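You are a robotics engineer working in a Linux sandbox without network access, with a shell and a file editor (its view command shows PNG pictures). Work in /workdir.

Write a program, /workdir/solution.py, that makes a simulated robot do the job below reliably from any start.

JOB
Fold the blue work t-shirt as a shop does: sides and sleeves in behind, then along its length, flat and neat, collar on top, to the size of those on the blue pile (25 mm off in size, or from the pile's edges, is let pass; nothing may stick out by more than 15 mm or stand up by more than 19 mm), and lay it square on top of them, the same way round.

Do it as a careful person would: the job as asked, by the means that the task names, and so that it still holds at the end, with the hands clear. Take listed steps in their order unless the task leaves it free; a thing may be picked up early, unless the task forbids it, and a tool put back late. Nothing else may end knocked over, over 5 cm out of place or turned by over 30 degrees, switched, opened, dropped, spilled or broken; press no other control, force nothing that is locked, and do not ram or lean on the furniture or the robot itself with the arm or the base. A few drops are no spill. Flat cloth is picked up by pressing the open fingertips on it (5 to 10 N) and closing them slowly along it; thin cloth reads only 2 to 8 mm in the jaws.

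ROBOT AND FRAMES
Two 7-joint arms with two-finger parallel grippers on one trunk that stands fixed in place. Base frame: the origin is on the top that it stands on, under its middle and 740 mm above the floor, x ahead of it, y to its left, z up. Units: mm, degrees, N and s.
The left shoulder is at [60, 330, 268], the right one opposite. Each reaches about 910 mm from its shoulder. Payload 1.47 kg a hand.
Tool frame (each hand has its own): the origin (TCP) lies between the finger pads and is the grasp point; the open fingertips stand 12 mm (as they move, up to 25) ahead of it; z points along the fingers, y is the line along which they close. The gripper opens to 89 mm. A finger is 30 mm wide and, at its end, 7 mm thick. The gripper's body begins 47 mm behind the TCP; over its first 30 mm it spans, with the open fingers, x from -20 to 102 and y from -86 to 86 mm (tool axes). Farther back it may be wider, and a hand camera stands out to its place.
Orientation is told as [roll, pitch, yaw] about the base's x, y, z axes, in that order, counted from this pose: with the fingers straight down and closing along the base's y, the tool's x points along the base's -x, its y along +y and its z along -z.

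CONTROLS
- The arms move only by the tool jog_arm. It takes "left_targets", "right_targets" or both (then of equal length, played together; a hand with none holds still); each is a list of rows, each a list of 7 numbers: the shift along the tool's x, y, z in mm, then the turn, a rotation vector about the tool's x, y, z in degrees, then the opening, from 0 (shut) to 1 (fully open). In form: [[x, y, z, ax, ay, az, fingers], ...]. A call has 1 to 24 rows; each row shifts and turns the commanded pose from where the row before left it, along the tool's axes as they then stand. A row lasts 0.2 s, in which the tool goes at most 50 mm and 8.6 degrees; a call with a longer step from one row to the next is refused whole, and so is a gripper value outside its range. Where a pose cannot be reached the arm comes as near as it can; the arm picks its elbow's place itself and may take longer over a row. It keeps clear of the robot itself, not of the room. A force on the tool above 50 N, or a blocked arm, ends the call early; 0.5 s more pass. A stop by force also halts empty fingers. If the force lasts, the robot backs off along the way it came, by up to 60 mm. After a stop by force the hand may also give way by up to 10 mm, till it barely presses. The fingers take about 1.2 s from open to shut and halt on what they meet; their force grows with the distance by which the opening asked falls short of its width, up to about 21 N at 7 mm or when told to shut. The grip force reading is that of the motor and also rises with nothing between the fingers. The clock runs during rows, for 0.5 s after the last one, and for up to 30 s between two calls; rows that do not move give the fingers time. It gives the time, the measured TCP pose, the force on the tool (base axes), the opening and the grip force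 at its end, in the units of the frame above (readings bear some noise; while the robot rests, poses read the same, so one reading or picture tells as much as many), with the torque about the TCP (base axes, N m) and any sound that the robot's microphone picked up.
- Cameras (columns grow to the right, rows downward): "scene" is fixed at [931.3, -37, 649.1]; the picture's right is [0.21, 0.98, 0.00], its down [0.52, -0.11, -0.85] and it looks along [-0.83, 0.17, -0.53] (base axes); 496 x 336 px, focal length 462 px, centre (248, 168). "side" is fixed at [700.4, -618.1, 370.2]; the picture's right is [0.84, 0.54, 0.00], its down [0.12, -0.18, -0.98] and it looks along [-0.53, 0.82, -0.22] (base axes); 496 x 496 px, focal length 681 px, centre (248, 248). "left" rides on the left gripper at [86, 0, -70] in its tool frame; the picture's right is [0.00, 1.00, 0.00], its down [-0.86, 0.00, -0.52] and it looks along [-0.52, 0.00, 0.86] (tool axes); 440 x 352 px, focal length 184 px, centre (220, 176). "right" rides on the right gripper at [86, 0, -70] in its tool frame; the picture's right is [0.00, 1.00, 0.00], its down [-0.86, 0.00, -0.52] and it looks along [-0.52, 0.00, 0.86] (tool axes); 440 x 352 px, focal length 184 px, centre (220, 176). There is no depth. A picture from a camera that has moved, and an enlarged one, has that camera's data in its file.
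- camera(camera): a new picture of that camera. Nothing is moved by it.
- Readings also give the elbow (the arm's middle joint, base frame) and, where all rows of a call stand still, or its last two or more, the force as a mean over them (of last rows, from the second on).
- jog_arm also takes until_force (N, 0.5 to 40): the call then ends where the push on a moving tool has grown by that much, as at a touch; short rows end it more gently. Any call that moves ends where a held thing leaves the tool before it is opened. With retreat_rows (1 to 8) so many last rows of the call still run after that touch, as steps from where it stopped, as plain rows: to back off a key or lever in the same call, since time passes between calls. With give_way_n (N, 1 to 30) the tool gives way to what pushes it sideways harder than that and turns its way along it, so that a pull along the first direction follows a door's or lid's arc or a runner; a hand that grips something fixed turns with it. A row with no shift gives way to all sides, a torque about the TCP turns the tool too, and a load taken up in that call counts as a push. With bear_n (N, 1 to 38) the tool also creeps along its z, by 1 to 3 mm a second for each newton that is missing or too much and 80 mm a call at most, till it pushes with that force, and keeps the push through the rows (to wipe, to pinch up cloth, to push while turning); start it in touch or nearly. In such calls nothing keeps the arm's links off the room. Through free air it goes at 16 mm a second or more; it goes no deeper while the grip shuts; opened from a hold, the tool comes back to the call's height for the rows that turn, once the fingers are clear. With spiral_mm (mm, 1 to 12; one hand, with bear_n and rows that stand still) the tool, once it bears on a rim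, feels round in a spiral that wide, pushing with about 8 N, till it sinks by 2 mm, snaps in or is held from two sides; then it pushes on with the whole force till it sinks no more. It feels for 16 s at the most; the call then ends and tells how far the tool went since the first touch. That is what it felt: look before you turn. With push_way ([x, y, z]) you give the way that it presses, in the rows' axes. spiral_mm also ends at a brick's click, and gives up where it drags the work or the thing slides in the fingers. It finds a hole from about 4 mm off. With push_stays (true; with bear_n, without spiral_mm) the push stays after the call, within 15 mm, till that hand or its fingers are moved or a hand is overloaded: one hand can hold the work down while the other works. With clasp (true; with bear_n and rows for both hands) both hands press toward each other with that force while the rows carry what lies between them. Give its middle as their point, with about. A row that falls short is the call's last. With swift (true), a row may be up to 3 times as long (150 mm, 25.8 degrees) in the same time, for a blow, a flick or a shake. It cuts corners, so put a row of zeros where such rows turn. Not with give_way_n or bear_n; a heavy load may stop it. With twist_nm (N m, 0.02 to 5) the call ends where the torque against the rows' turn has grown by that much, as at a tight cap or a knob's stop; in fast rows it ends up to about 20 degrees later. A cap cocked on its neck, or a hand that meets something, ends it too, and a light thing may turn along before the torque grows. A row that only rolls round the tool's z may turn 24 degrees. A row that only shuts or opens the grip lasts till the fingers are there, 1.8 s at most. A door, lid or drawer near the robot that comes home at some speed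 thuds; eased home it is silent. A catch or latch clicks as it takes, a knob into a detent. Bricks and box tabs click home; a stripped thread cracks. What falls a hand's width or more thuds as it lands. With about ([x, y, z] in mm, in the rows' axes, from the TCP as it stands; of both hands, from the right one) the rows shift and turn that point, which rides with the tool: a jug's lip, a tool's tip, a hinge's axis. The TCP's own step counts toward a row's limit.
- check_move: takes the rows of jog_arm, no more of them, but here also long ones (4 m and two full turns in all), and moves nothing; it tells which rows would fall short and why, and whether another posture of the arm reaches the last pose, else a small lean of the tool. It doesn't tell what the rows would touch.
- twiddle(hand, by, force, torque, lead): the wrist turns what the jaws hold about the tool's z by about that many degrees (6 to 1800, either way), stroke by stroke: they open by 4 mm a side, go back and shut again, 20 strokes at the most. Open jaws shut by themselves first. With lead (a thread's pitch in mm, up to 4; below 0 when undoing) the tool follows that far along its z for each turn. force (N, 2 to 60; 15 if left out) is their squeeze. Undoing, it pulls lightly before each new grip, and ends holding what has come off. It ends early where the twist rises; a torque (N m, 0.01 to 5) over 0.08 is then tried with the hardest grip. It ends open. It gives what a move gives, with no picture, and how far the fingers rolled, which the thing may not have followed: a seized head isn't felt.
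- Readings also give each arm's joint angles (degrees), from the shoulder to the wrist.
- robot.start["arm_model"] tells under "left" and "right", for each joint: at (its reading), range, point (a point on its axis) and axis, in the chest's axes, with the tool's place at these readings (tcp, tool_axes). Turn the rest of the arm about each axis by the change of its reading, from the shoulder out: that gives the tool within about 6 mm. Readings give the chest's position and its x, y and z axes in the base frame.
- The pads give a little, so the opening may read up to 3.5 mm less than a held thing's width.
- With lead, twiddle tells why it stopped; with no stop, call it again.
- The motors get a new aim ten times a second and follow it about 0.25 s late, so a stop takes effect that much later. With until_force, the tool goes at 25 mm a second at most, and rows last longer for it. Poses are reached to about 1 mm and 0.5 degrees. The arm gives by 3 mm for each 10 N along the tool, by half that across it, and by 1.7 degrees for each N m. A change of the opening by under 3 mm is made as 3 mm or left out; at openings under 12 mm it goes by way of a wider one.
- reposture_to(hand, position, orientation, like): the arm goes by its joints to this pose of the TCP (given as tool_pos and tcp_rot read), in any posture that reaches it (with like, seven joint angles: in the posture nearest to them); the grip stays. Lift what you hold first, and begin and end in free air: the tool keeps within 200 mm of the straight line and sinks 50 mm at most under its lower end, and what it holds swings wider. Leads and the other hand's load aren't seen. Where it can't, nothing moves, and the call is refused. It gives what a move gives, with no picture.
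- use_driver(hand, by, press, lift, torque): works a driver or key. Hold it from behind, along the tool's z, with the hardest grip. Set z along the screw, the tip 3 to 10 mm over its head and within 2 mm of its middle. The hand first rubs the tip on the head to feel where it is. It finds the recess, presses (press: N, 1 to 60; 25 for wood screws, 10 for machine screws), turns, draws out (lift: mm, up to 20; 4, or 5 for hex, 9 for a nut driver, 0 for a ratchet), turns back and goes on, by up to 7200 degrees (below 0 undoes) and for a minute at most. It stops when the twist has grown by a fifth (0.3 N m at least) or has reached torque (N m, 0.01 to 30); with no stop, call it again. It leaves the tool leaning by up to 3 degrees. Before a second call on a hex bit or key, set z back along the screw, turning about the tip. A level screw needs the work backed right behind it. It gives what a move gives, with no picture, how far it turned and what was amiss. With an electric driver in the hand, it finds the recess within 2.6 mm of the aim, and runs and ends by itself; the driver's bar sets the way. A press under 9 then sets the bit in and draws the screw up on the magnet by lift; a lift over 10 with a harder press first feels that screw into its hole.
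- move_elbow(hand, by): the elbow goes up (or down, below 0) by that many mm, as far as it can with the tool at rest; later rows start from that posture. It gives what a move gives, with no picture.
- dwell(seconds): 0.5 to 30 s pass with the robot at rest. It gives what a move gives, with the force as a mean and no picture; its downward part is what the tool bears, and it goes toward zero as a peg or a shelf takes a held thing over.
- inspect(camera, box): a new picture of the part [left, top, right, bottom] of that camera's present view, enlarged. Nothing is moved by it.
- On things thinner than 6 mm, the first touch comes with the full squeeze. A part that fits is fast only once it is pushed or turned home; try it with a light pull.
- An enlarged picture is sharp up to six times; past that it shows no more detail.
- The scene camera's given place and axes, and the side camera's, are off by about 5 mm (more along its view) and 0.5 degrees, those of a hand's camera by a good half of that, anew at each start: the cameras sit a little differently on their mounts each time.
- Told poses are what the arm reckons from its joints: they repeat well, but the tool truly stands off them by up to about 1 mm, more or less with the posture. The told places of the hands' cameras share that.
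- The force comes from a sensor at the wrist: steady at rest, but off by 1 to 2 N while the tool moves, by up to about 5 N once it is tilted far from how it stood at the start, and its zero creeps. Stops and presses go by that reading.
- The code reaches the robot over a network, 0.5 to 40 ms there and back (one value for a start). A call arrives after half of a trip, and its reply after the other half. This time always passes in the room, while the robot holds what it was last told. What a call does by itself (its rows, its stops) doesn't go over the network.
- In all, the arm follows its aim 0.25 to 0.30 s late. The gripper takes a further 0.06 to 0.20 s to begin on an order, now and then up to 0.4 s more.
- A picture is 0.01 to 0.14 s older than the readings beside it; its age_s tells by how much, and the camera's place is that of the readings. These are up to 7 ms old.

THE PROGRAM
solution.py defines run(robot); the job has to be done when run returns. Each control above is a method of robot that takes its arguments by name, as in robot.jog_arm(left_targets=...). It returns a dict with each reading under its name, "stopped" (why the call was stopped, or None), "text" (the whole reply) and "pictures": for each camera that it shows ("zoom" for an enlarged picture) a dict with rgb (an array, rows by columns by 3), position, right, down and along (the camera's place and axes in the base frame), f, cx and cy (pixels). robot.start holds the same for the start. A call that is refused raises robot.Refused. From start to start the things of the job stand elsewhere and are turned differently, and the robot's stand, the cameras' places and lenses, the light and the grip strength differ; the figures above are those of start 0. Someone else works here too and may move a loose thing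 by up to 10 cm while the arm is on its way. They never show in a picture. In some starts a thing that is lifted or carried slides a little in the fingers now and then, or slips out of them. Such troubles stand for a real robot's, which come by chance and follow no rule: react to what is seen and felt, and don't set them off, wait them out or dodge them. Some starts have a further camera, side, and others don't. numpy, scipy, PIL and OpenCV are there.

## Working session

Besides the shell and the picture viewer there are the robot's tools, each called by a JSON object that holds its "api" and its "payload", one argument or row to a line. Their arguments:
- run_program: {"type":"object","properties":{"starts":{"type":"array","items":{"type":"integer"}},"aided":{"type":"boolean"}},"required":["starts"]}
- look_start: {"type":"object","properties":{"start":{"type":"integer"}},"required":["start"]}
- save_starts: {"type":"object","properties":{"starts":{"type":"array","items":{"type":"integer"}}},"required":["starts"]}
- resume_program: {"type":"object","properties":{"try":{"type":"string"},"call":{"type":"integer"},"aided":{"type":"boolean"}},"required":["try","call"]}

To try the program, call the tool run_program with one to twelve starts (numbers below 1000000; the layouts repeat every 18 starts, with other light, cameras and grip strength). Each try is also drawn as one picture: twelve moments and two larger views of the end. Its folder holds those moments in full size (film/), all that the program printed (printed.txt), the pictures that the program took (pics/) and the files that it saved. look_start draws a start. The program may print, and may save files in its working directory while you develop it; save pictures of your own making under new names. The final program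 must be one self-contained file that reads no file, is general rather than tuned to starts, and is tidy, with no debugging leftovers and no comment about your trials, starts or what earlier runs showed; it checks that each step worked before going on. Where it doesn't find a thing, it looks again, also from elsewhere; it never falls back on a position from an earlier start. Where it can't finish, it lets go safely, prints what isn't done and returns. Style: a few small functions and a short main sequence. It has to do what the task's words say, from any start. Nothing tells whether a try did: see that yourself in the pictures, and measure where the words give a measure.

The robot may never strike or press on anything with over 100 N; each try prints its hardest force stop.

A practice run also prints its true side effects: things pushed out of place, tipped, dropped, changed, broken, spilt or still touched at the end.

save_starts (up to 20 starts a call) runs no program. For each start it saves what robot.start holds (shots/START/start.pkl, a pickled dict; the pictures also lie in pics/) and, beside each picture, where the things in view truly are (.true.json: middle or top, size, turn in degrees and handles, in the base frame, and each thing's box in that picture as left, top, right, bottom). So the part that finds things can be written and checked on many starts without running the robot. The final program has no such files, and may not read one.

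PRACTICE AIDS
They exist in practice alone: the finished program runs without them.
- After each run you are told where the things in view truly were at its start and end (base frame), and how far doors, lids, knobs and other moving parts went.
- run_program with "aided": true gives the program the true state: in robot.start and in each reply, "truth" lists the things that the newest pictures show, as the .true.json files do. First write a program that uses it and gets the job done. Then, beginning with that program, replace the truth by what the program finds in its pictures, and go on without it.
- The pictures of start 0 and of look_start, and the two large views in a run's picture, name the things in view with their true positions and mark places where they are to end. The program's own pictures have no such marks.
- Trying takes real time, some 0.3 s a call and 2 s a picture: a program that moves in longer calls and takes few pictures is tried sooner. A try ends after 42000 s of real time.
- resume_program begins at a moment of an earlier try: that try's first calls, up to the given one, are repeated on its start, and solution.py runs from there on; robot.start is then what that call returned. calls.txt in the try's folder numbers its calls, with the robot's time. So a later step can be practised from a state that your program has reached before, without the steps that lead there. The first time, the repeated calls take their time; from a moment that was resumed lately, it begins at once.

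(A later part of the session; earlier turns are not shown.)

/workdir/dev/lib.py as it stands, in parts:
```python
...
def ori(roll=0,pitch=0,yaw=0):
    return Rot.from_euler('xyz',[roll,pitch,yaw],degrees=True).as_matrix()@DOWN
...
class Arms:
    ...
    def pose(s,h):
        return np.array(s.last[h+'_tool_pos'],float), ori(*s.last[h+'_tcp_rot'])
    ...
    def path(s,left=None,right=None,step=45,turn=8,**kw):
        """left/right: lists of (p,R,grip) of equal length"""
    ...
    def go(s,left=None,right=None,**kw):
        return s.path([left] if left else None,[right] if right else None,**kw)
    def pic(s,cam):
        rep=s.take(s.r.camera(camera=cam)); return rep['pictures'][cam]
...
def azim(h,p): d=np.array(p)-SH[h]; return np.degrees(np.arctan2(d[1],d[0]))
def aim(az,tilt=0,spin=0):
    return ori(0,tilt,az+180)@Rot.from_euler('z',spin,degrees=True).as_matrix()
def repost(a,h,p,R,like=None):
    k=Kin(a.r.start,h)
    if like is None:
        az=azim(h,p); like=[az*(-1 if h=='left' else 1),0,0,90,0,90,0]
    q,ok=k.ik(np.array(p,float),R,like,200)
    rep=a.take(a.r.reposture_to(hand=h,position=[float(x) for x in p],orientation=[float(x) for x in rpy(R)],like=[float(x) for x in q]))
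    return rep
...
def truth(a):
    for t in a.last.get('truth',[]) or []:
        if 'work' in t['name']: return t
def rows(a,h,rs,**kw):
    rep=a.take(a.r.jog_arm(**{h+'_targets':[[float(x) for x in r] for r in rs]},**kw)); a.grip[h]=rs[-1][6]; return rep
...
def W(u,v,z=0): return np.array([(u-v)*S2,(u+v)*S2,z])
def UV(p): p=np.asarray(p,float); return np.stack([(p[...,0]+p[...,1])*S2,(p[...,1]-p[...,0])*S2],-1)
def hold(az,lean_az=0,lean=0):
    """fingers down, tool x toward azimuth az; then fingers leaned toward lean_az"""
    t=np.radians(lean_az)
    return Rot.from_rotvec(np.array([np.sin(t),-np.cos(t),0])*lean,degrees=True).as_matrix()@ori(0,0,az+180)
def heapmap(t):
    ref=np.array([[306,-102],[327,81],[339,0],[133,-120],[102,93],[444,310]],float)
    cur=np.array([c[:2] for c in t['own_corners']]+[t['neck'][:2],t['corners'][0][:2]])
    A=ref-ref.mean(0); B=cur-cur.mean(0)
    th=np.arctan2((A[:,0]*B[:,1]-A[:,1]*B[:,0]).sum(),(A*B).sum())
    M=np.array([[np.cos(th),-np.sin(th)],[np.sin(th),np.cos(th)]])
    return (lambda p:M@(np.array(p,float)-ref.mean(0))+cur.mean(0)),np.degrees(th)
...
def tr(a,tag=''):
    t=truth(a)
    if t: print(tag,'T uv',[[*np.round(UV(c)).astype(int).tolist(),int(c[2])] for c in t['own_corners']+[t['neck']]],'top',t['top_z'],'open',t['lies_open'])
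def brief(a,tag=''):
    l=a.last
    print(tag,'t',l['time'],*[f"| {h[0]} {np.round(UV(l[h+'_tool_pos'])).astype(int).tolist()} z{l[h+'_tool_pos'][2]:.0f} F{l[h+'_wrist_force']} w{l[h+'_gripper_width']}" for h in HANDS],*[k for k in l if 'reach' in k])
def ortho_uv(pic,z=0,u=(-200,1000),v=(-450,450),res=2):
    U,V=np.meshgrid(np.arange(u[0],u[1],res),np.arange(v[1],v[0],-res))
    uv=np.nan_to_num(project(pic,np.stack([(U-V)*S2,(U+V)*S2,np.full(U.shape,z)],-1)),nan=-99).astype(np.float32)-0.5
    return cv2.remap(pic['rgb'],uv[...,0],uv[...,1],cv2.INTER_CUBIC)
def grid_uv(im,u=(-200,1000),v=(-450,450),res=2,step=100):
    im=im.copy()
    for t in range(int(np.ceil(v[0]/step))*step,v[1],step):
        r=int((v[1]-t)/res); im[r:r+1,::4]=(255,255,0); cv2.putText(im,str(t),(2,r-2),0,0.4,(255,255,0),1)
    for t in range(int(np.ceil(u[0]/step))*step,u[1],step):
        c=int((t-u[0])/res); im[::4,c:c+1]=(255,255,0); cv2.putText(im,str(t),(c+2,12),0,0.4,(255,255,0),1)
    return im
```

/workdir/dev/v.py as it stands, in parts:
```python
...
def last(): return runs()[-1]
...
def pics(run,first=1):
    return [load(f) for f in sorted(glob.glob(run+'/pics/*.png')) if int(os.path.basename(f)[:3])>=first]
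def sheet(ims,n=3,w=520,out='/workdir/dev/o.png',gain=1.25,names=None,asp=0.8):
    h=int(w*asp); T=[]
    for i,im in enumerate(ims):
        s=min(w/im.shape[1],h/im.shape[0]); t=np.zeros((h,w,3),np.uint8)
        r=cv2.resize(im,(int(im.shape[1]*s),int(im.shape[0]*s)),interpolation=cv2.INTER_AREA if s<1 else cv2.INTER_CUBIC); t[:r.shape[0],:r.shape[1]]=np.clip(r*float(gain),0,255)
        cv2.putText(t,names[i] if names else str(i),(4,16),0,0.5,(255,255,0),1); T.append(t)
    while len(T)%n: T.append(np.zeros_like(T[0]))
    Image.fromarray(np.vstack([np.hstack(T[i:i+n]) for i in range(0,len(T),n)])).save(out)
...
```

{"api": "run_program", "payload": {
  "starts": [2,9,7,8],
  "aided": true
}}

```text
start 2: the program ran to its end; ended at 53 s after 31 calls; force stops 0; side effects: none; picture: runs/005_start2/film.png
truly, at the start (base frame, mm): blue work t-shirt middle [302.0, 102.0, 17.0], its own corners (two of the hem, then the upper outer ends) [[306.0, -102.0, 2.0], [327.0, 81.0, 6.0], [339.0, 0.0, 1.0], [133.0, -120.0, 3.0]], the middle of its top edge [102.0, 93.0, 6.0], 29% lying open; folded blue t-shirt middle [636.0, 474.0, 29.0], turned 47.0 degrees; folded blue t-shirt middle [628.0, 473.0, 9.0], turned 45.0 degrees
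truly, at the end (base frame, mm): blue work t-shirt middle [324.0, -25.0, -24.0], its own corners (two of the hem, then the upper outer ends) [[445.0, 346.0, 10.0], [669.0, 135.0, -105.0], [284.0, -264.0, -224.0], [109.0, -116.0, 7.0]], the middle of its top edge [127.0, -179.0, 2.0], 54% lying open
variant 302 [160, -5] 470
pinch right 13.0 [161.2, -3.4, 32.1] 7.6 [-0.1, 1.0, 6.3]
 T uv [[156, -371, 3], [220, -199, 6], [212, -279, 1], [-66, -172, 101], [-13, -81, 20]] top 189.0 open 0.26
pinch left 26.4 [370.9, -122.8, 27.8] 3.6 [0.9, 0.8, 7.8]
 t 28.8 | l [249, -280] z196 F[-0.1, 0.0, 0.2] w3.6 | r [0, -200] z300 F[0.0, 0.4, -0.2] w6.8
 t 31.8 | l [451, -299] z600 F[1.0, 0.6, -2.7] w3.2 | r [41, -300] z600 F[0.5, 0.3, 1.9] w6.1
 T uv [[482, -316, 588], [519, -355, 170], [54, -346, 56], [-28, -355, 532], [-13, -325, 428]] top 605.0 open 0.19
 t 36.4 | l [550, -300] z599 F[-0.1, 0.4, -1.8] w3.2 | r [41, -300] z600 F[0.9, 0.6, 1.6] w6.1
 T uv [[581, -317, 587], [573, -322, 159], [47, -342, 56], [1, -361, 528], [-12, -320, 428]] top 603.0 open 0.12
 t 38.4 | l [542, -399] z602 F[0.5, 0.2, -2.6] w3.2 | r [40, -400] z600 F[0.8, 0.7, 1.8] w6.1
 T uv [[573, -416, 590], [571, -382, 165], [42, -395, 58], [-5, -462, 529], [-16, -415, 430]] top 603.0 open 0.15
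 t 41.2 | l [541, -421] z299 F[0.4, 0.1, -1.5] w3.2 | r [40, -419] z300 F[0.9, 0.5, 0.1] w6.1
 T uv [[571, -431, 281], [564, -426, -149], [52, -450, -253], [-6, -460, 208], [-12, -425, 118]] top 294.0 open 0.13
 t 42.8 | l [543, -379] z121 F[-0.6, 0.1, -1.2] w3.2 | r [39, -380] z121 F[0.4, 0.5, -0.8] w6.1
 T uv [[573, -384, 100], [564, -355, -331], [39, -405, -436], [-5, -411, 19], [-10, -369, -66]] top 112.0 open 0.12
 t 45.2 | l [541, -200] z61 F[0.1, -0.5, -0.4] w3.2 | r [41, -200] z58 F[0.8, -0.3, -0.3] w6.1
 T uv [[571, -201, 39], [564, -373, -241], [33, -378, -345], [-4, -279, 7], [-30, -340, 2]] top 49.0 open 0.34
 t 46.7 | l [542, -57] z48 F[-0.1, -0.7, 0.1] w3.2 | r [39, -61] z48 F[1.0, -0.3, 0.5] w6.1 right hand out of reach, approached as far as the arm can
 T uv [[572, -57, 26], [566, -375, -102], [11, -405, -208], [-5, -144, 7], [-34, -202, 2]] top 39.0 open 0.55
 t 53.4 | l [380, -130] z449 F[0.5, 0.4, -1.2] w88.7 | r [-1, -380] z300 F[-0.6, -0.7, -0.2] w88.7
 T uv [[559, -70, 10], [569, -378, -105], [14, -387, -224], [-5, -159, 7], [-37, -216, 2]] top 43.0 open 0.54
787.115788936615

start 9: the program ran to its end; ended at 55 s after 31 calls; force stops 0; side effects: crew tee on the floor; picture: runs/005_start9/film.png
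truly, at the start (base frame, mm): blue work t-shirt middle [365.0, 66.0, 17.0], its own corners (two of the hem, then the upper outer ends) [[339.0, -137.0, 2.0], [386.0, 41.0, 6.0], [386.0, -41.0, 1.0], [165.0, -130.0, 3.0]], the middle of its top edge [164.0, 85.0, 6.0], 29% lying open; folded blue t-shirt middle [662.0, 471.0, 29.0], turned 50.0 degrees; folded blue t-shirt middle [653.0, 467.0, 9.0], turned 48.0 degrees
truly, at the end (base frame, mm): blue work t-shirt middle [465.0, -107.0, -722.0], its own corners (two of the hem, then the upper outer ends) [[756.0, -13.0, -738.0], [693.0, 146.0, -738.0], [306.0, -158.0, -739.0], [464.0, -255.0, -739.0]], the middle of its top edge [263.0, -272.0, -726.0], 30% lying open
variant 365 [148, -105] 440
pinch right 13.8 [183.0, -115.5, 26.7] 1.6 [0.3, -0.2, 6.3]
 T uv [[121, -347, 2], [274, -243, 6], [220, -303, 1], [17, -147, 153], [152, -46, 6]] top 177.0 open 0.27
pinch left 27.1 [336.0, -131.7, 28.0] 5.2 [0.2, 1.3, 8.1]
 t 28.9 | l [251, -278] z195 F[0.2, 0.0, -0.3] w4.3 | r [1, -200] z300 F[0.0, 0.3, -0.4] w1.6
 t 32.7 | l [418, -300] z601 F[-0.4, -1.8, -3.0] w3.1 | r [39, -299] z600 F[-0.1, 0.4, -0.5] w1.6
 T uv [[449, -319, 590], [419, -322, 125], [114, -375, -104], [45, -340, 563], [49, -293, 208]] top 592.0 open 0.15
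 t 37.4 | l [520, -300] z599 F[-0.4, -1.7, -2.7] w3.1 | r [39, -299] z600 F[0.0, 0.6, -0.5] w1.6
 T uv [[550, -320, 588], [554, -233, 132], [168, -376, -98], [47, -341, 563], [51, -294, 208]] top 591.0 open 0.14
 t 39.3 | l [513, -398] z600 F[-0.5, -1.8, -3.1] w3.1 | r [40, -399] z600 F[0.0, 0.5, -0.6] w1.6
 T uv [[544, -418, 589], [537, -303, 139], [161, -404, -103], [47, -439, 562], [45, -377, 210]] top 592.0 open 0.12
 t 42.1 | l [511, -422] z301 F[-0.7, -1.0, -1.8] w2.9 | r [40, -422] z300 F[0.2, 0.4, -0.5] w1.6
 T uv [[542, -436, 282], [556, -362, -176], [159, -419, -411], [49, -455, 256], [37, -404, -99]] top 289.0 open 0.12
 t 43.7 | l [512, -380] z119 F[-0.1, -0.3, -1.2] w2.9 | r [40, -379] z120 F[0.4, 0.3, -0.7] w1.2
 T uv [[542, -385, 98], [564, -305, -359], [155, -353, -596], [50, -405, 71], [28, -349, -282]] top 107.0 open 0.12
 t 46.2 | l [511, -200] z60 F[0.4, -0.4, -0.1] w2.9 | r [40, -201] z61 F[0.8, -0.5, 0.1] w1.2
 T uv [[542, -202, 38], [636, -336, -258], [162, -354, -513], [55, -226, 37], [3, -373, -195]] top 48.0 open 0.26
 t 48.6 | l [512, -21] z45 F[0.2, -0.5, 0.0] w2.9 | r [40, -59] z48 F[0.2, -0.1, -0.1] w1.2 right hand out of reach, approached as far as the arm can
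 T uv [[542, -23, 23], [657, -350, -70], [199, -371, -360], [56, -81, 27], [-4, -380, -47]] top 36.0 open 0.53
 t 55.1 | l [380, -130] z449 F[-0.1, -0.5, -1.4] w88.8 | r [0, -380] z301 F[-0.1, 0.2, 0.1] w88.8
 T uv [[525, -544, -738], [593, -387, -738], [105, -328, -739], [148, -508, -739], [-6, -378, -726]] top -672.0 open 0.3
666.9287533760071

start 7: the program ran to its end; ended at 54 s after 31 calls; force stops 0; side effects: crew tee on the floor; picture: runs/005_start7/film.png
truly, at the start (base frame, mm): blue work t-shirt middle [322.0, 77.0, 17.0], its own corners (two of the hem, then the upper outer ends) [[290.0, -124.0, 2.0], [343.0, 52.0, 6.0], [340.0, -30.0, 1.0], [116.0, -112.0, 3.0]], the middle of its top edge [123.0, 103.0, 6.0], 29% lying open; folded blue t-shirt middle [634.0, 476.0, 29.0], turned 39.0 degrees; folded blue t-shirt middle [632.0, 480.0, 9.0], turned 37.0 degrees
truly, at the end (base frame, mm): blue work t-shirt middle [419.0, -159.0, -724.0], its own corners (two of the hem, then the upper outer ends) [[681.0, -99.0, -738.0], [671.0, 101.0, -734.0], [313.0, -178.0, -734.0], [397.0, -395.0, -733.0]], the middle of its top edge [200.0, -325.0, -724.0], 34% lying open
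variant 322 [225, -85] 380
pinch right 14.0 [213.5, -90.8, 26.9] 4.0 [-0.3, 1.0, 6.3]
 T uv [[68, -317, 2], [218, -209, 6], [166, -271, 1], [-75, -151, 135], [92, -13, 6]] top 188.0 open 0.27
pinch left 27.3 [276.7, -147.8, 27.4] 6.4 [0.9, -0.3, 5.9]
 t 29.4 | l [250, -279] z196 F[-0.2, 0.0, -0.4] w4.0 | r [0, -200] z300 F[-0.1, 0.2, -1.2] w4.0
 t 32.3 | l [360, -301] z600 F[0.8, 2.2, -1.3] w3.6 | r [40, -299] z601 F[0.2, 0.2, -2.3] w4.0
 T uv [[387, -317, 589], [400, -246, 134], [6, -381, -70], [-28, -318, 535], [21, -288, 219]] top 596.0 open 0.13
 t 36.9 | l [460, -300] z599 F[1.0, 2.5, -1.5] w3.6 | r [40, -299] z600 F[0.1, 0.4, -2.5] w4.0
 T uv [[486, -317, 588], [508, -270, 130], [77, -384, -73], [-25, -314, 532], [6, -319, 218]] top 595.0 open 0.11
 t 39.0 | l [452, -399] z600 F[1.1, 2.9, -1.2] w3.6 | r [40, -400] z600 F[-0.2, 0.4, -2.5] w4.0
 T uv [[478, -416, 589], [462, -316, 137], [73, -431, -78], [-23, -414, 530], [19, -395, 218]] top 594.0 open 0.11
 t 41.7 | l [453, -420] z300 F[0.6, 1.0, -1.1] w3.6 | r [42, -421] z301 F[0.1, 0.3, -1.7] w4.0
 T uv [[479, -431, 282], [484, -378, -178], [79, -475, -383], [-28, -419, 231], [14, -429, -90]] top 292.0 open 0.1
 t 44.1 | l [451, -381] z120 F[0.0, 0.3, -0.9] w3.6 | r [39, -379] z120 F[0.0, 0.3, -1.1] w3.6
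 T uv [[477, -385, 99], [496, -341, -361], [80, -436, -566], [-39, -387, 56], [8, -387, -274]] top 109.0 open 0.1
 t 45.7 | l [451, -199] z62 F[0.4, -0.7, -0.4] w3.6 | r [41, -200] z60 F[1.0, -0.5, -0.2] w3.6
 T uv [[477, -200, 41], [527, -336, -270], [73, -419, -478], [-45, -221, 16], [18, -420, -174]] top 51.0 open 0.31
 t 47.9 | l [452, -57] z48 F[0.2, -0.4, -0.3] w3.6 | r [39, -61] z48 F[0.3, -0.3, -0.2] w3.6 right hand out of reach, approached as far as the arm can
 T uv [[478, -57, 27], [549, -335, -116], [76, -383, -343], [-51, -72, 13], [1, -406, -15]] top 38.0 open 0.52
 t 54.4 | l [380, -130] z450 F[0.5, 1.0, -0.8] w88.8 | r [-1, -381] z301 F[-0.2, 0.2, -0.7] w88.8
 T uv [[412, -552, -738], [546, -403, -734], [95, -347, -734], [1, -560, -733], [-88, -371, -724]] top -676.0 open 0.34
702.3478016853333

start 8: the program ran to its end; ended at 54 s after 27 calls; force stops 0; side effects: crew tee is still touched; picture: runs/005_start8/film.png
truly, at the start (base frame, mm): blue work t-shirt middle [328.0, 87.0, 17.0], its own corners (two of the hem, then the upper outer ends) [[296.0, -115.0, 2.0], [349.0, 61.0, 6.0], [346.0, -21.0, 1.0], [123.0, -102.0, 3.0]], the middle of its top edge [129.0, 113.0, 6.0], 29% lying open; folded blue t-shirt middle [630.0, 478.0, 29.0], turned 44.0 degrees; folded blue t-shirt middle [625.0, 481.0, 9.0], turned 41.0 degrees
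truly, at the end (base frame, mm): blue work t-shirt middle [270.0, 40.0, 6.0], its own corners (two of the hem, then the upper outer ends) [[428.0, 366.0, 7.0], [597.0, 210.0, 2.0], [321.0, -213.0, -125.0], [46.0, -65.0, 5.0]], the middle of its top edge [81.0, -108.0, 2.0], 58% lying open
variant 328 [160, -5] 470
pinch right 18.2 [169.1, 7.9, 31.5] 8.8 [0.0, 0.3, 6.8]
 T uv [[129, -384, -1], [209, -219, 6], [193, -298, 1], [-59, -160, 89], [-11, -86, 22]] top 192.0 open 0.26
pinch left 30.8 [365.9, -150.8, 26.0] 5.3 [-0.9, -0.2, 7.2]
 t 33.0 | l [251, -278] z197 F[0.0, -0.4, 0.5] w4.8 | r [0, -199] z300 F[-0.4, 0.6, -0.9] w7.7
 t 35.9 | l [451, -303] z599 F[0.1, -0.3, -1.4] w4.4 | r [39, -300] z600 F[-0.5, 0.8, -1.1] w7.1
 T uv [[478, -322, 579], [508, -306, 171], [49, -354, 58], [-14, -354, 512], [-11, -314, 429]] top 596.0 open 0.17
 t 40.5 | l [549, -299] z600 F[0.0, -0.6, -1.4] w4.4 | r [39, -301] z600 F[-0.2, 0.7, -0.9] w7.1
 T uv [[571, -322, 584], [572, -302, 165], [45, -346, 57], [1, -356, 507], [-12, -316, 429]] top 597.0 open 0.13
 t 42.4 | l [542, -370] z601 F[-0.4, -0.1, -0.9] w4.4 | r [40, -369] z600 F[0.1, 0.7, -0.8] w7.1
 T uv [[564, -392, 584], [571, -351, 167], [47, -388, 56], [-4, -428, 508], [-11, -376, 430]] top 596.0 open 0.15
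 t 46.1 | l [543, -21] z80 F[-0.4, -0.4, 0.4] w4.1 | r [40, -31] z96 F[-0.1, 0.3, -0.1] w6.8 right hand out of reach, approached as far as the arm can
 T uv [[564, -21, 49], [571, -274, 2], [76, -378, -124], [-12, -77, 6], [-17, -133, 2]] top 90.0 open 0.58
 t 47.7 | l [542, -20] z63 F[-0.1, -0.5, 0.2] w4.1 | r [40, -33] z95 F[0.0, 0.1, -0.1] w6.8 right hand out of reach, approached as far as the arm can
 T uv [[564, -21, 32], [571, -274, 2], [77, -378, -124], [-12, -77, 5], [-17, -133, 2]] top 89.0 open 0.58
 t 53.5 | l [380, -130] z449 F[0.1, -0.1, -0.5] w88.7 | r [0, -380] z300 F[-0.5, 0.2, 0.1] w88.7
 T uv [[561, -44, 7], [571, -274, 2], [76, -378, -125], [-13, -78, 5], [-19, -134, 2]] top 76.0 open 0.58
752.9379677772522
```

```bash
cd /workdir; python3 - <<'E'
import sys; sys.path.insert(0,'/workdir/dev')
from v import *
a=pics('runs/005_start2'); b=pics('runs/005_start8')
print([p['name'] for p in a],[p['name'] for p in b])
sel=[a[0],a[1],a[2],a[4],a[5],a[-4],a[-3],a[-2],b[4],b[-4],b[-2],b[-1]]
sheet([q['rgb'] for q in sel],4,420,names=[q['name'] for q in sel])
E
```

```text
['007_right', '009_scene', '013_left', '017_scene', '019_scene', '020_left', '022_scene', '024_scene', '026_scene', '028_scene', '030_scene', '035_left', '036_scene'] ['007_right', '009_scene', '013_left', '017_scene', '019_scene', '020_left', '022_scene', '024_scene', '026_scene', '031_left', '032_scene']
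```

View /workdir/dev/o.png

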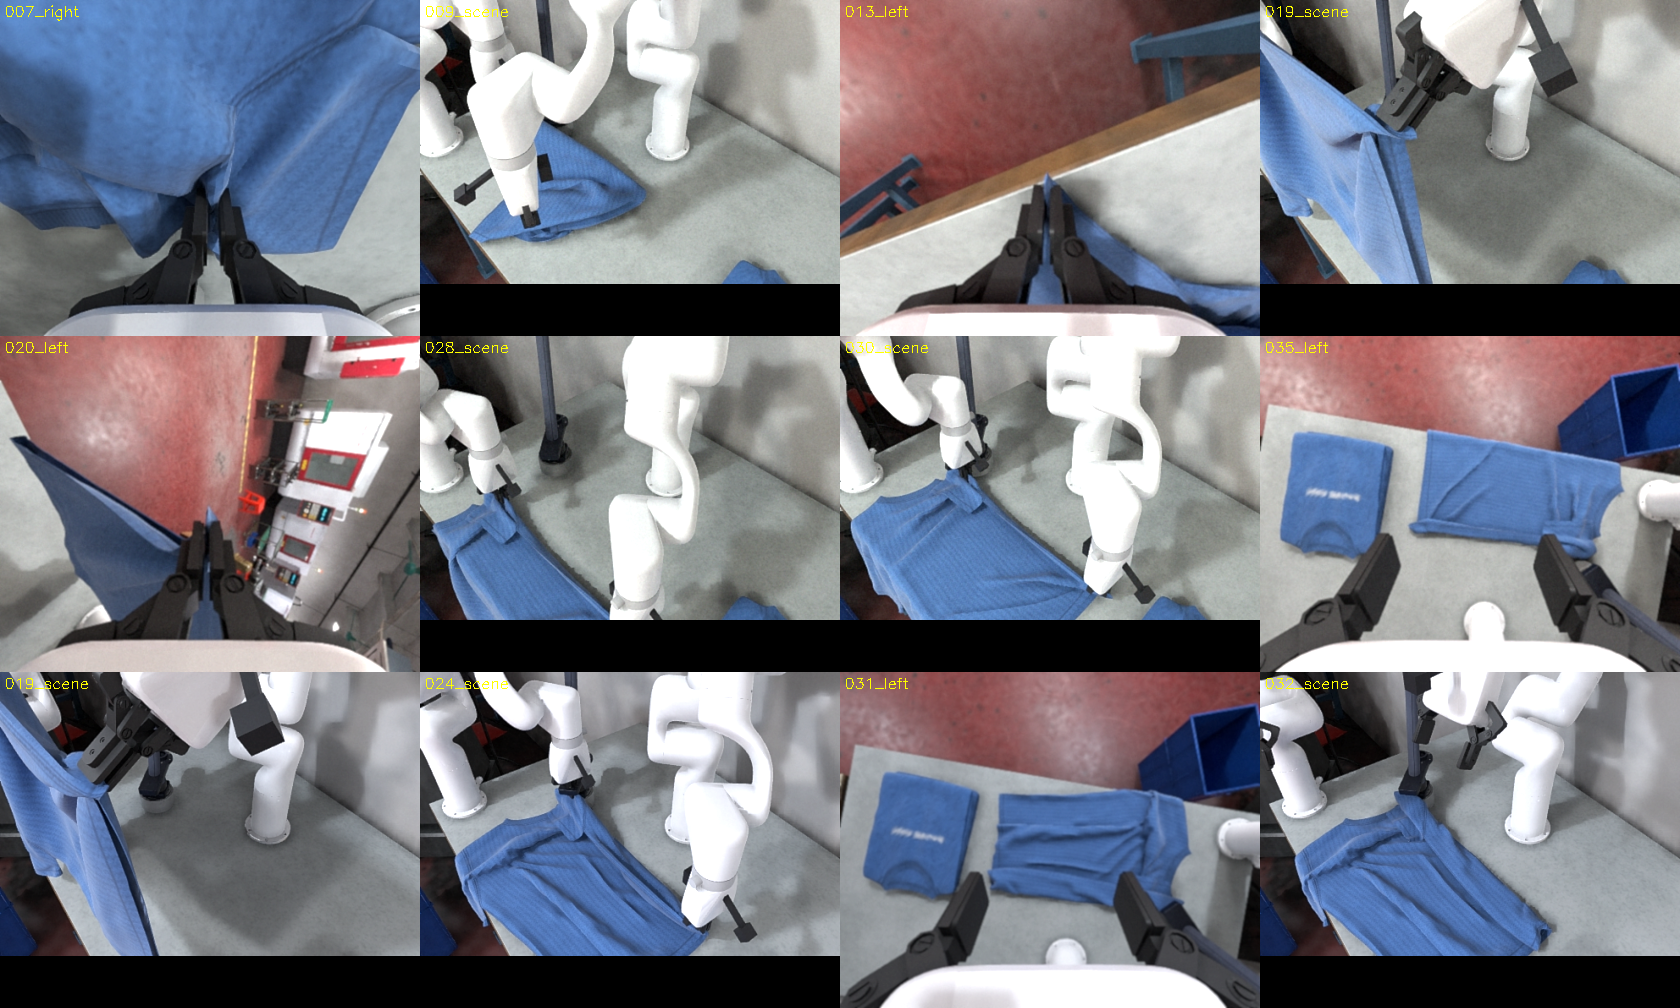

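```bash
cd /workdir; python3 - <<'E'
import sys; sys.path.insert(0,'/workdir/dev')
from v import *
a=pics('runs/005_start2'); b=pics('runs/005_start8')
U=(-150,700);V=(-420,60);r=1.1
o=[grid_uv(ortho_uv(p,3,U,V,r),U,V,r) for p in (a[-2],a[-1],b[-2],b[-1])]
sheet(o,2,772,asp=0.57)
E
python3 - <<'E'
import sys; sys.path.insert(0,'/workdir/dev')
from v import *
f=sorted(glob.glob('/workdir/runs/005_start2/film/*'))
print(f)
p=pics('/workdir/runs/005_start2',0)
print([(q['name'],q['position']) for q in p if 'side' in q['name']])
E
```

```text
['/workdir/runs/005_start2/film/00_0s.png', '/workdir/runs/005_start2/film/01_8s.png', '/workdir/runs/005_start2/film/02_16s.png', '/workdir/runs/005_start2/film/03_26s.png', '/workdir/runs/005_start2/film/04_32s.png', '/workdir/runs/005_start2/film/05_36s.png', '/workdir/runs/005_start2/film/06_38s.png', '/workdir/runs/005_start2/film/07_43s.png', '/workdir/runs/005_start2/film/08_45s.png', '/workdir/runs/005_start2/film/09_47s.png', '/workdir/runs/005_start2/film/10_53s.png', '/workdir/runs/005_start2/film/11_53s.png']
[('000_side', array([1076.7,  939.3,  633.5]))]
```

View /workdir/dev/o.png

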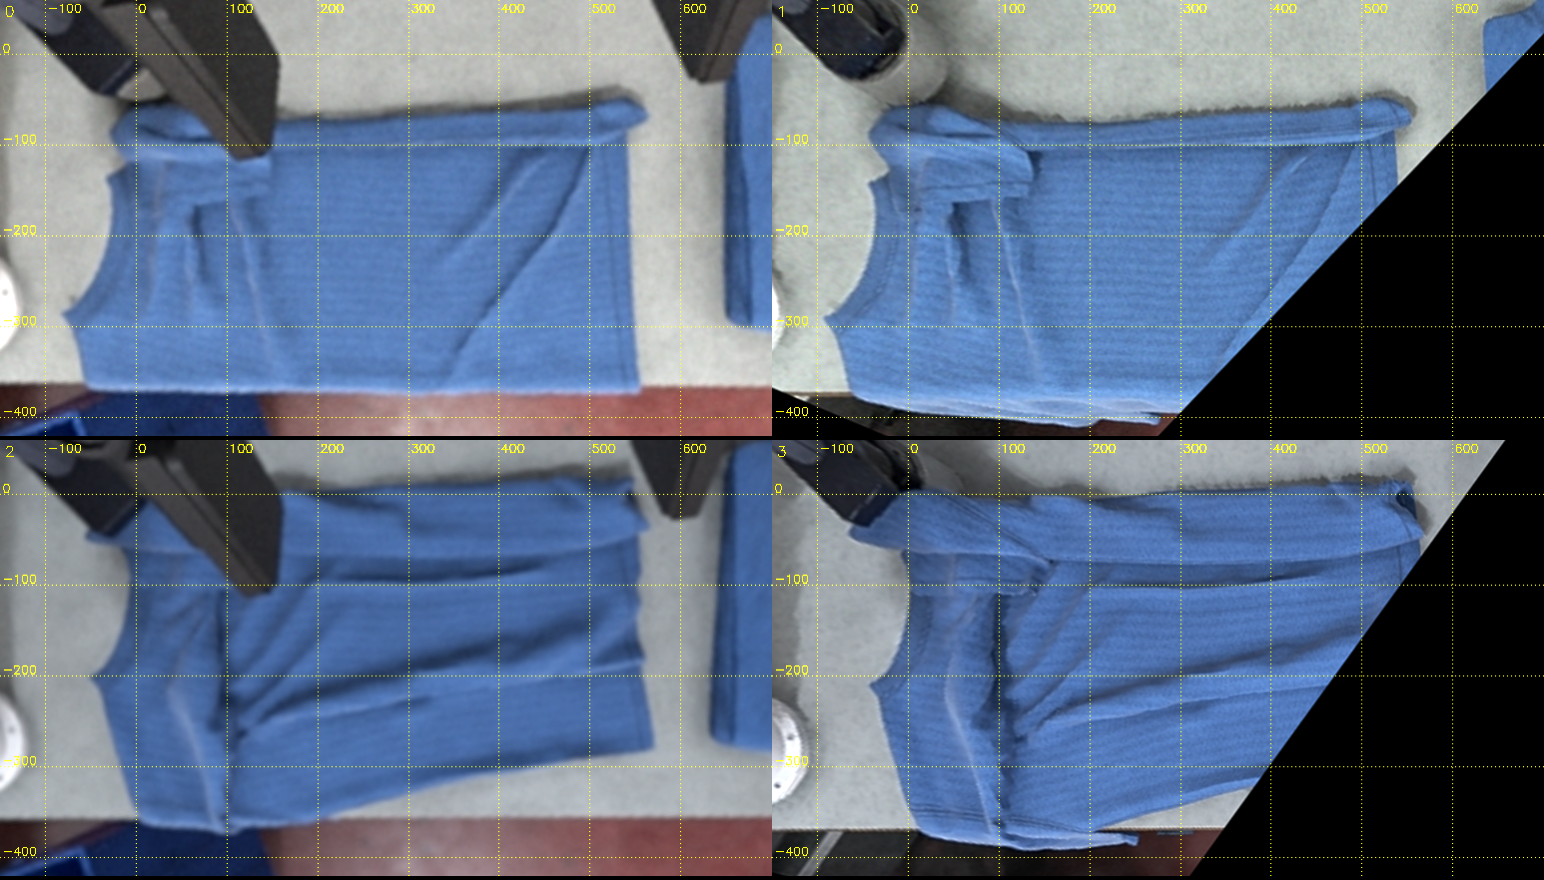

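```bash
cd /workdir; cat >> dev/lib.py <<'E'
def chk(a,h,way):
    p0,R0=a.pose(h); rs=[]
    for p,R,g in way:
        rs.append([float(x) for x in (*(R0.T@(p-p0)),*Rot.from_matrix(R0.T@R).as_rotvec(degrees=True),g)]); p0,R0=p,R
    return a.r.check_move(**{h+'_targets':rs})
E
cat > dev/e1.py <<'E'
def run(robot):
    a=Arms(robot)
    repost(a,'left',W(500,-100,300),hold(-20))
    repost(a,'right',W(60,-280,250),hold(45))
    def t(h,tag,u,v,az,laz,lean,g=0.4,z=28):
        R=hold(az,laz,lean)
        r=chk(a,h,[(W(u,v,130),R,g),(W(u,v,z),R,g)])
        print(h,tag,u,v,az,laz,lean,'->',r['text'].replace('\n',' | ')[:230])
    for u,v in ((20,-330),(-20,-338),(-50,-300),(-70,-335)):
        for lean in (0,15,25): t('right','own',u,v,60,azim('right',W(u,v))+180,lean)
    for u,v in ((-110,-79),(-70,-60),(-20,-60),(-100,-30),(-20,-35)):
        for laz,lean in ((0,0),(135,20),(135,40)): t('right','pole',u,v,60,laz,lean,0.1)
    for u,v in ((444,123),(480,100),(420,150)):
        for lean in (0,15): t('left','own',u,v,60,azim('left',W(u,v))+180,lean)
    for i,(u,v,z,az,tilt) in enumerate(((120,-130,120,120,-10),(60,-200,150,150,0))):
        a.go(right=(W(u,v,z+60),ori(0,tilt-20,az+10),1)); brief(a); a.pic('right')
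E
cat dev/lib.py dev/e1.py > solution.py
```

```text
(no output)
```

{"api": "run_program", "payload": {
  "starts": [9]
}}

```text
start 9: the program ran to its end; ended at 13 s after 39 calls; force stops 0; side effects: none; picture: runs/006_start9/film.png
truly, at the start (base frame, mm): blue work t-shirt middle [365.0, 66.0, 17.0], its own corners (two of the hem, then the upper outer ends) [[339.0, -137.0, 2.0], [386.0, 41.0, 6.0], [386.0, -41.0, 1.0], [165.0, -130.0, 3.0]], the middle of its top edge [164.0, 85.0, 6.0], 29% lying open; folded blue t-shirt middle [662.0, 471.0, 29.0], turned 50.0 degrees; folded blue t-shirt middle [653.0, 467.0, 9.0], turned 48.0 degrees
truly, at the end (base frame, mm): blue work t-shirt middle [365.0, 66.0, 17.0], its own corners (two of the hem, then the upper outer ends) [[339.0, -137.0, 2.0], [386.0, 41.0, 6.0], [386.0, -41.0, 1.0], [165.0, -130.0, 3.0]], the middle of its top edge [164.0, 85.0, 6.0], 29% lying open; folded blue t-shirt middle [662.0, 471.0, 29.0], turned 50.0 degrees; folded blue t-shirt middle [653.0, 467.0, 9.0], turned 48.0 degrees
 right hand would fall short: row 1, 2 (row 1: the arm would meet the robot's body; short by 6.0 mm and 1.0 degrees; no clear posture reaches the last pose from here)
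right pole -20 -60 60 135 40 -> right hand would fall short: row 2 (row 2: the arm would meet the robot's body; short by 52.0 mm and 0.0 degrees; no clear posture reaches the last pose from here; it does with the tool turned by [16.0, 25.0, 5.0] degrees about th
right pole -100 -30 60 0 0 -> right hand would fall short: row 1, 2 (row 1: the arm would meet the robot's body; short by 7.0 mm and 0.0 degrees; no clear posture reaches the last pose from here; it does with the tool turned by [29.0, 8.0, 0.0] degrees about t
right pole -100 -30 60 135 20 -> right hand would fall short: row 2 (row 2: the arm would meet the robot's body; short by 4.0 mm and 0.0 degrees; no clear posture reaches the last pose from here; it does with the tool turned by [8.0, 13.0, 1.0] degrees about the 
right pole -100 -30 60 135 40 -> right hand would fall short: row 1, 2 (row 1: joint 2, 4 at its end (1 is at the shoulder); short by 80.0 mm and 11.0 degrees; another posture of the arm reaches the last pose)
right pole -20 -35 60 0 0 -> right hand would fall short: row 1, 2 (row 1: the arm would meet the robot's body; short by 56.0 mm and 2.0 degrees; no clear posture reaches the last pose from here)
right pole -20 -35 60 135 20 -> right hand would fall short: row 1, 2 (row 1: the arm would meet the robot's body; short by 36.0 mm and 3.0 degrees; no clear posture reaches the last pose from here)
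right pole -20 -35 60 135 40 -> right hand would fall short: row 1, 2 (row 1: the arm would meet the robot's body; short by 47.0 mm and 7.0 degrees; no clear posture reaches the last pose from here)
left own 444 123 60 203.01459311262462 0 -> every row is in reach
left own 444 123 60 203.01459311262462 15 -> every row is in reach
left own 480 100 60 201.0022222702697 0 -> every row is in reach
left own 480 100 60 201.0022222702697 15 -> every row is in reach
left own 420 150 60 209.1609023561251 0 -> left hand would fall short: row 2 (row 2: joint 2, 4 at its end (1 is at the shoulder); short by 57.0 mm and 0.0 degrees; another posture of the arm reaches the last pose)
left own 420 150 60 209.1609023561251 15 -> every row is in reach
 t 11.0 | l [500, -100] z300 F[0.0, -0.5, -0.1] w88.8 | r [121, -131] z181 F[0.0, -0.1, 0.0] w88.8
 t 12.5 | l [500, -100] z300 F[-0.5, -0.3, 0.0] w88.8 | r [59, -200] z210 F[0.1, 0.0, 0.0] w88.8
```

```bash
cd /workdir; cat $(ls -d runs/* | tail -1)/printed.txt | head -16 | cut -c1-250
```

```text
right own 20 -330 60 210.58124375626932 0 -> every row is in reach
right own 20 -330 60 210.58124375626932 15 -> every row is in reach
right own 20 -330 60 210.58124375626932 25 -> every row is in reach
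right own -20 -338 60 204.99437946873704 0 -> every row is in reach
right own -20 -338 60 204.99437946873704 15 -> every row is in reach
right own -20 -338 60 204.99437946873704 25 -> every row is in reach
right own -50 -300 60 215.24444286361194 0 -> right hand would fall short: row 2 (row 2: joint 2, 4 at its end (1 is at the shoulder); short by 67.0 mm and 0.0 degrees; another posture of the arm reaches the last pose)
right own -50 -300 60 215.24444286361194 15 -> every row is in reach
right own -50 -300 60 215.24444286361194 25 -> every row is in reach
right own -70 -335 60 198.90350371098012 0 -> right hand would fall short: row 2 (row 2: joint 2, 4 at its end (1 is at the shoulder); short by 79.0 mm and 0.0 degrees; another posture of the arm reaches the last pose)
right own -70 -335 60 198.90350371098012 15 -> every row is in reach
right own -70 -335 60 198.90350371098012 25 -> every row is in reach
right pole -110 -79 60 0 0 -> every row is in reach
right pole -110 -79 60 135 20 -> right hand would fall short: row 1, 2 (row 1: joint 2, 4 at its end (1 is at the shoulder); short by 12.0 mm and 1.0 degrees; another posture of the arm reaches the last pose)
right pole -110 -79 60 135 40 -> right hand would fall short: row 1, 2 (row 1: the arm would meet the robot's body; short by 93.0 mm and 14.0 degrees; no clear posture reaches the last pose from here; it does with the tool turned by [-11.0, 5.0, 9.0]
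right pole -70 -60 60 0 0 -> every row is in reach
```

```bash
cd /workdir; cat >> dev/lib.py <<'E'
def pinch(a,h,xy,R,op=0.40,z=31,f=7,above=100,n=3):
    a.path(**{h:[([xy[0],xy[1],above],R,op),([xy[0],xy[1],z],R,op)]}); t=a.last['time']
    rows(a,h,[[0,0,0,0,0,0,op]]+[[0,0,0,0,0,0,g] for g in np.linspace(op,0,n+1)[1:]],bear_n=f)
    print('pinch',h,round(a.last['time']-t,1),'s z',a.last[h+'_tool_pos'][2],'w',a.last[h+'_gripper_width'])
def work(rep): return [x for x in rep['truth'] if 'work' in x['name']][0]
E
cat > dev/e1.py <<'E'
def run(robot):
    import time; t0=time.time()
    a=Arms(robot); t=work(robot.start)
    M,th=heapmap(t); cx=(int(t['centre'][0]),int(t['centre'][1]))
    along,span,dz,n={(302,102):(22,490,0,3),(365,66):(22,490,70,2),(322,77):(50,460,0,3),(328,87):(80,430,0,2),
       (260,-3):(22,490,0,2),(319,78):(50,460,70,1),(309,124):(22,490,-50,1),(286,141):(80,430,70,3)}[cx]
    print('variant',along,span,dz,n)
    sl=M(np.array([138,-125])+along*np.array([.93,.37])+24*np.array([-.37,.93]))
    repost(a,'right',W(30,-420,300),hold(20))
    repost(a,'left',[*sl,200],hold(35+th))
    pinch(a,'left',sl,hold(35+th),n=n)
    a.pic('left')
    hem=M([308,-75]); s=UV(sl)
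    a.path(left=[(W(s[0]+20,s[1]+20,120),hold(30+th),0),(W(s[0]+190,s[1]+110,220),hold(-20),0)],right=[(None,None,None),(W(60,-350,200),hold(100+th),0.4)])
    a.pic('scene'); tr(a)
    t=truth(a); c=np.array(t['own_corners'][0][:2]); print('hem moved',c-M([306,-102])); hem=hem+c-M([306,-102])
    pinch(a,'right',hem,hold(100+th),n=n)
    a.pic('right')
    L=lambda lean:hold(-110,-45,lean); R=lambda lean:hold(45,-45,lean)
    a.go(left=(W(380,-200,380),hold(-80,-45,15),0),right=(W(60,-300,300),hold(60,-45,15),0)); brief(a)
    a.go(left=(W(20+span,-440,450+dz/2),L(40),0),right=(W(20,-440,450-dz/2),R(40),0)); brief(a)
    a.pic('scene'); tr(a)
    a.go(left=(W(20+span+110,-440,450+dz/2),L(40),0),until_force=3.5); brief(a)
    a.pic('scene'); a.pic('left'); tr(a)
    d=np.linalg.norm(a.pose('left')[0]-a.pose('right')[0])-8; print('span',d+8)
    def both(u,v,z,dv,dz,lean,laz=-110):
        du=np.sqrt(d*d-dv*dv-dz*dz)
        a.go(left=(W(u+du,v+dv,z+dz),hold(laz,-45,lean),0),right=(W(u,v,z),R(lean),0)); brief(a); a.pic('scene'); tr(a)
    both(0,-400,200,0,dz,15)
    both(-10,-280,90,60,dz/3,0)
    both(-75,-60,45,150,0,0,-100)
    a.go(left=(None,None,0.5),right=(None,None,0.5))
    pl,pr=a.pose('left')[0],a.pose('right')[0]
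    a.go(left=(pl+[0,0,150],None,0.5),right=(pr+[0,0,150],None,0.5))
    a.go(left=(W(330,-130,480),aim(-45,31),1),right=(W(-20,-420,300),aim(20,20),1)); brief(a)
    a.pic('left'); a.pic('scene'); tr(a); print(time.time()-t0)
E
cat dev/lib.py dev/e1.py > solution.py
```

```text
(no output)
```

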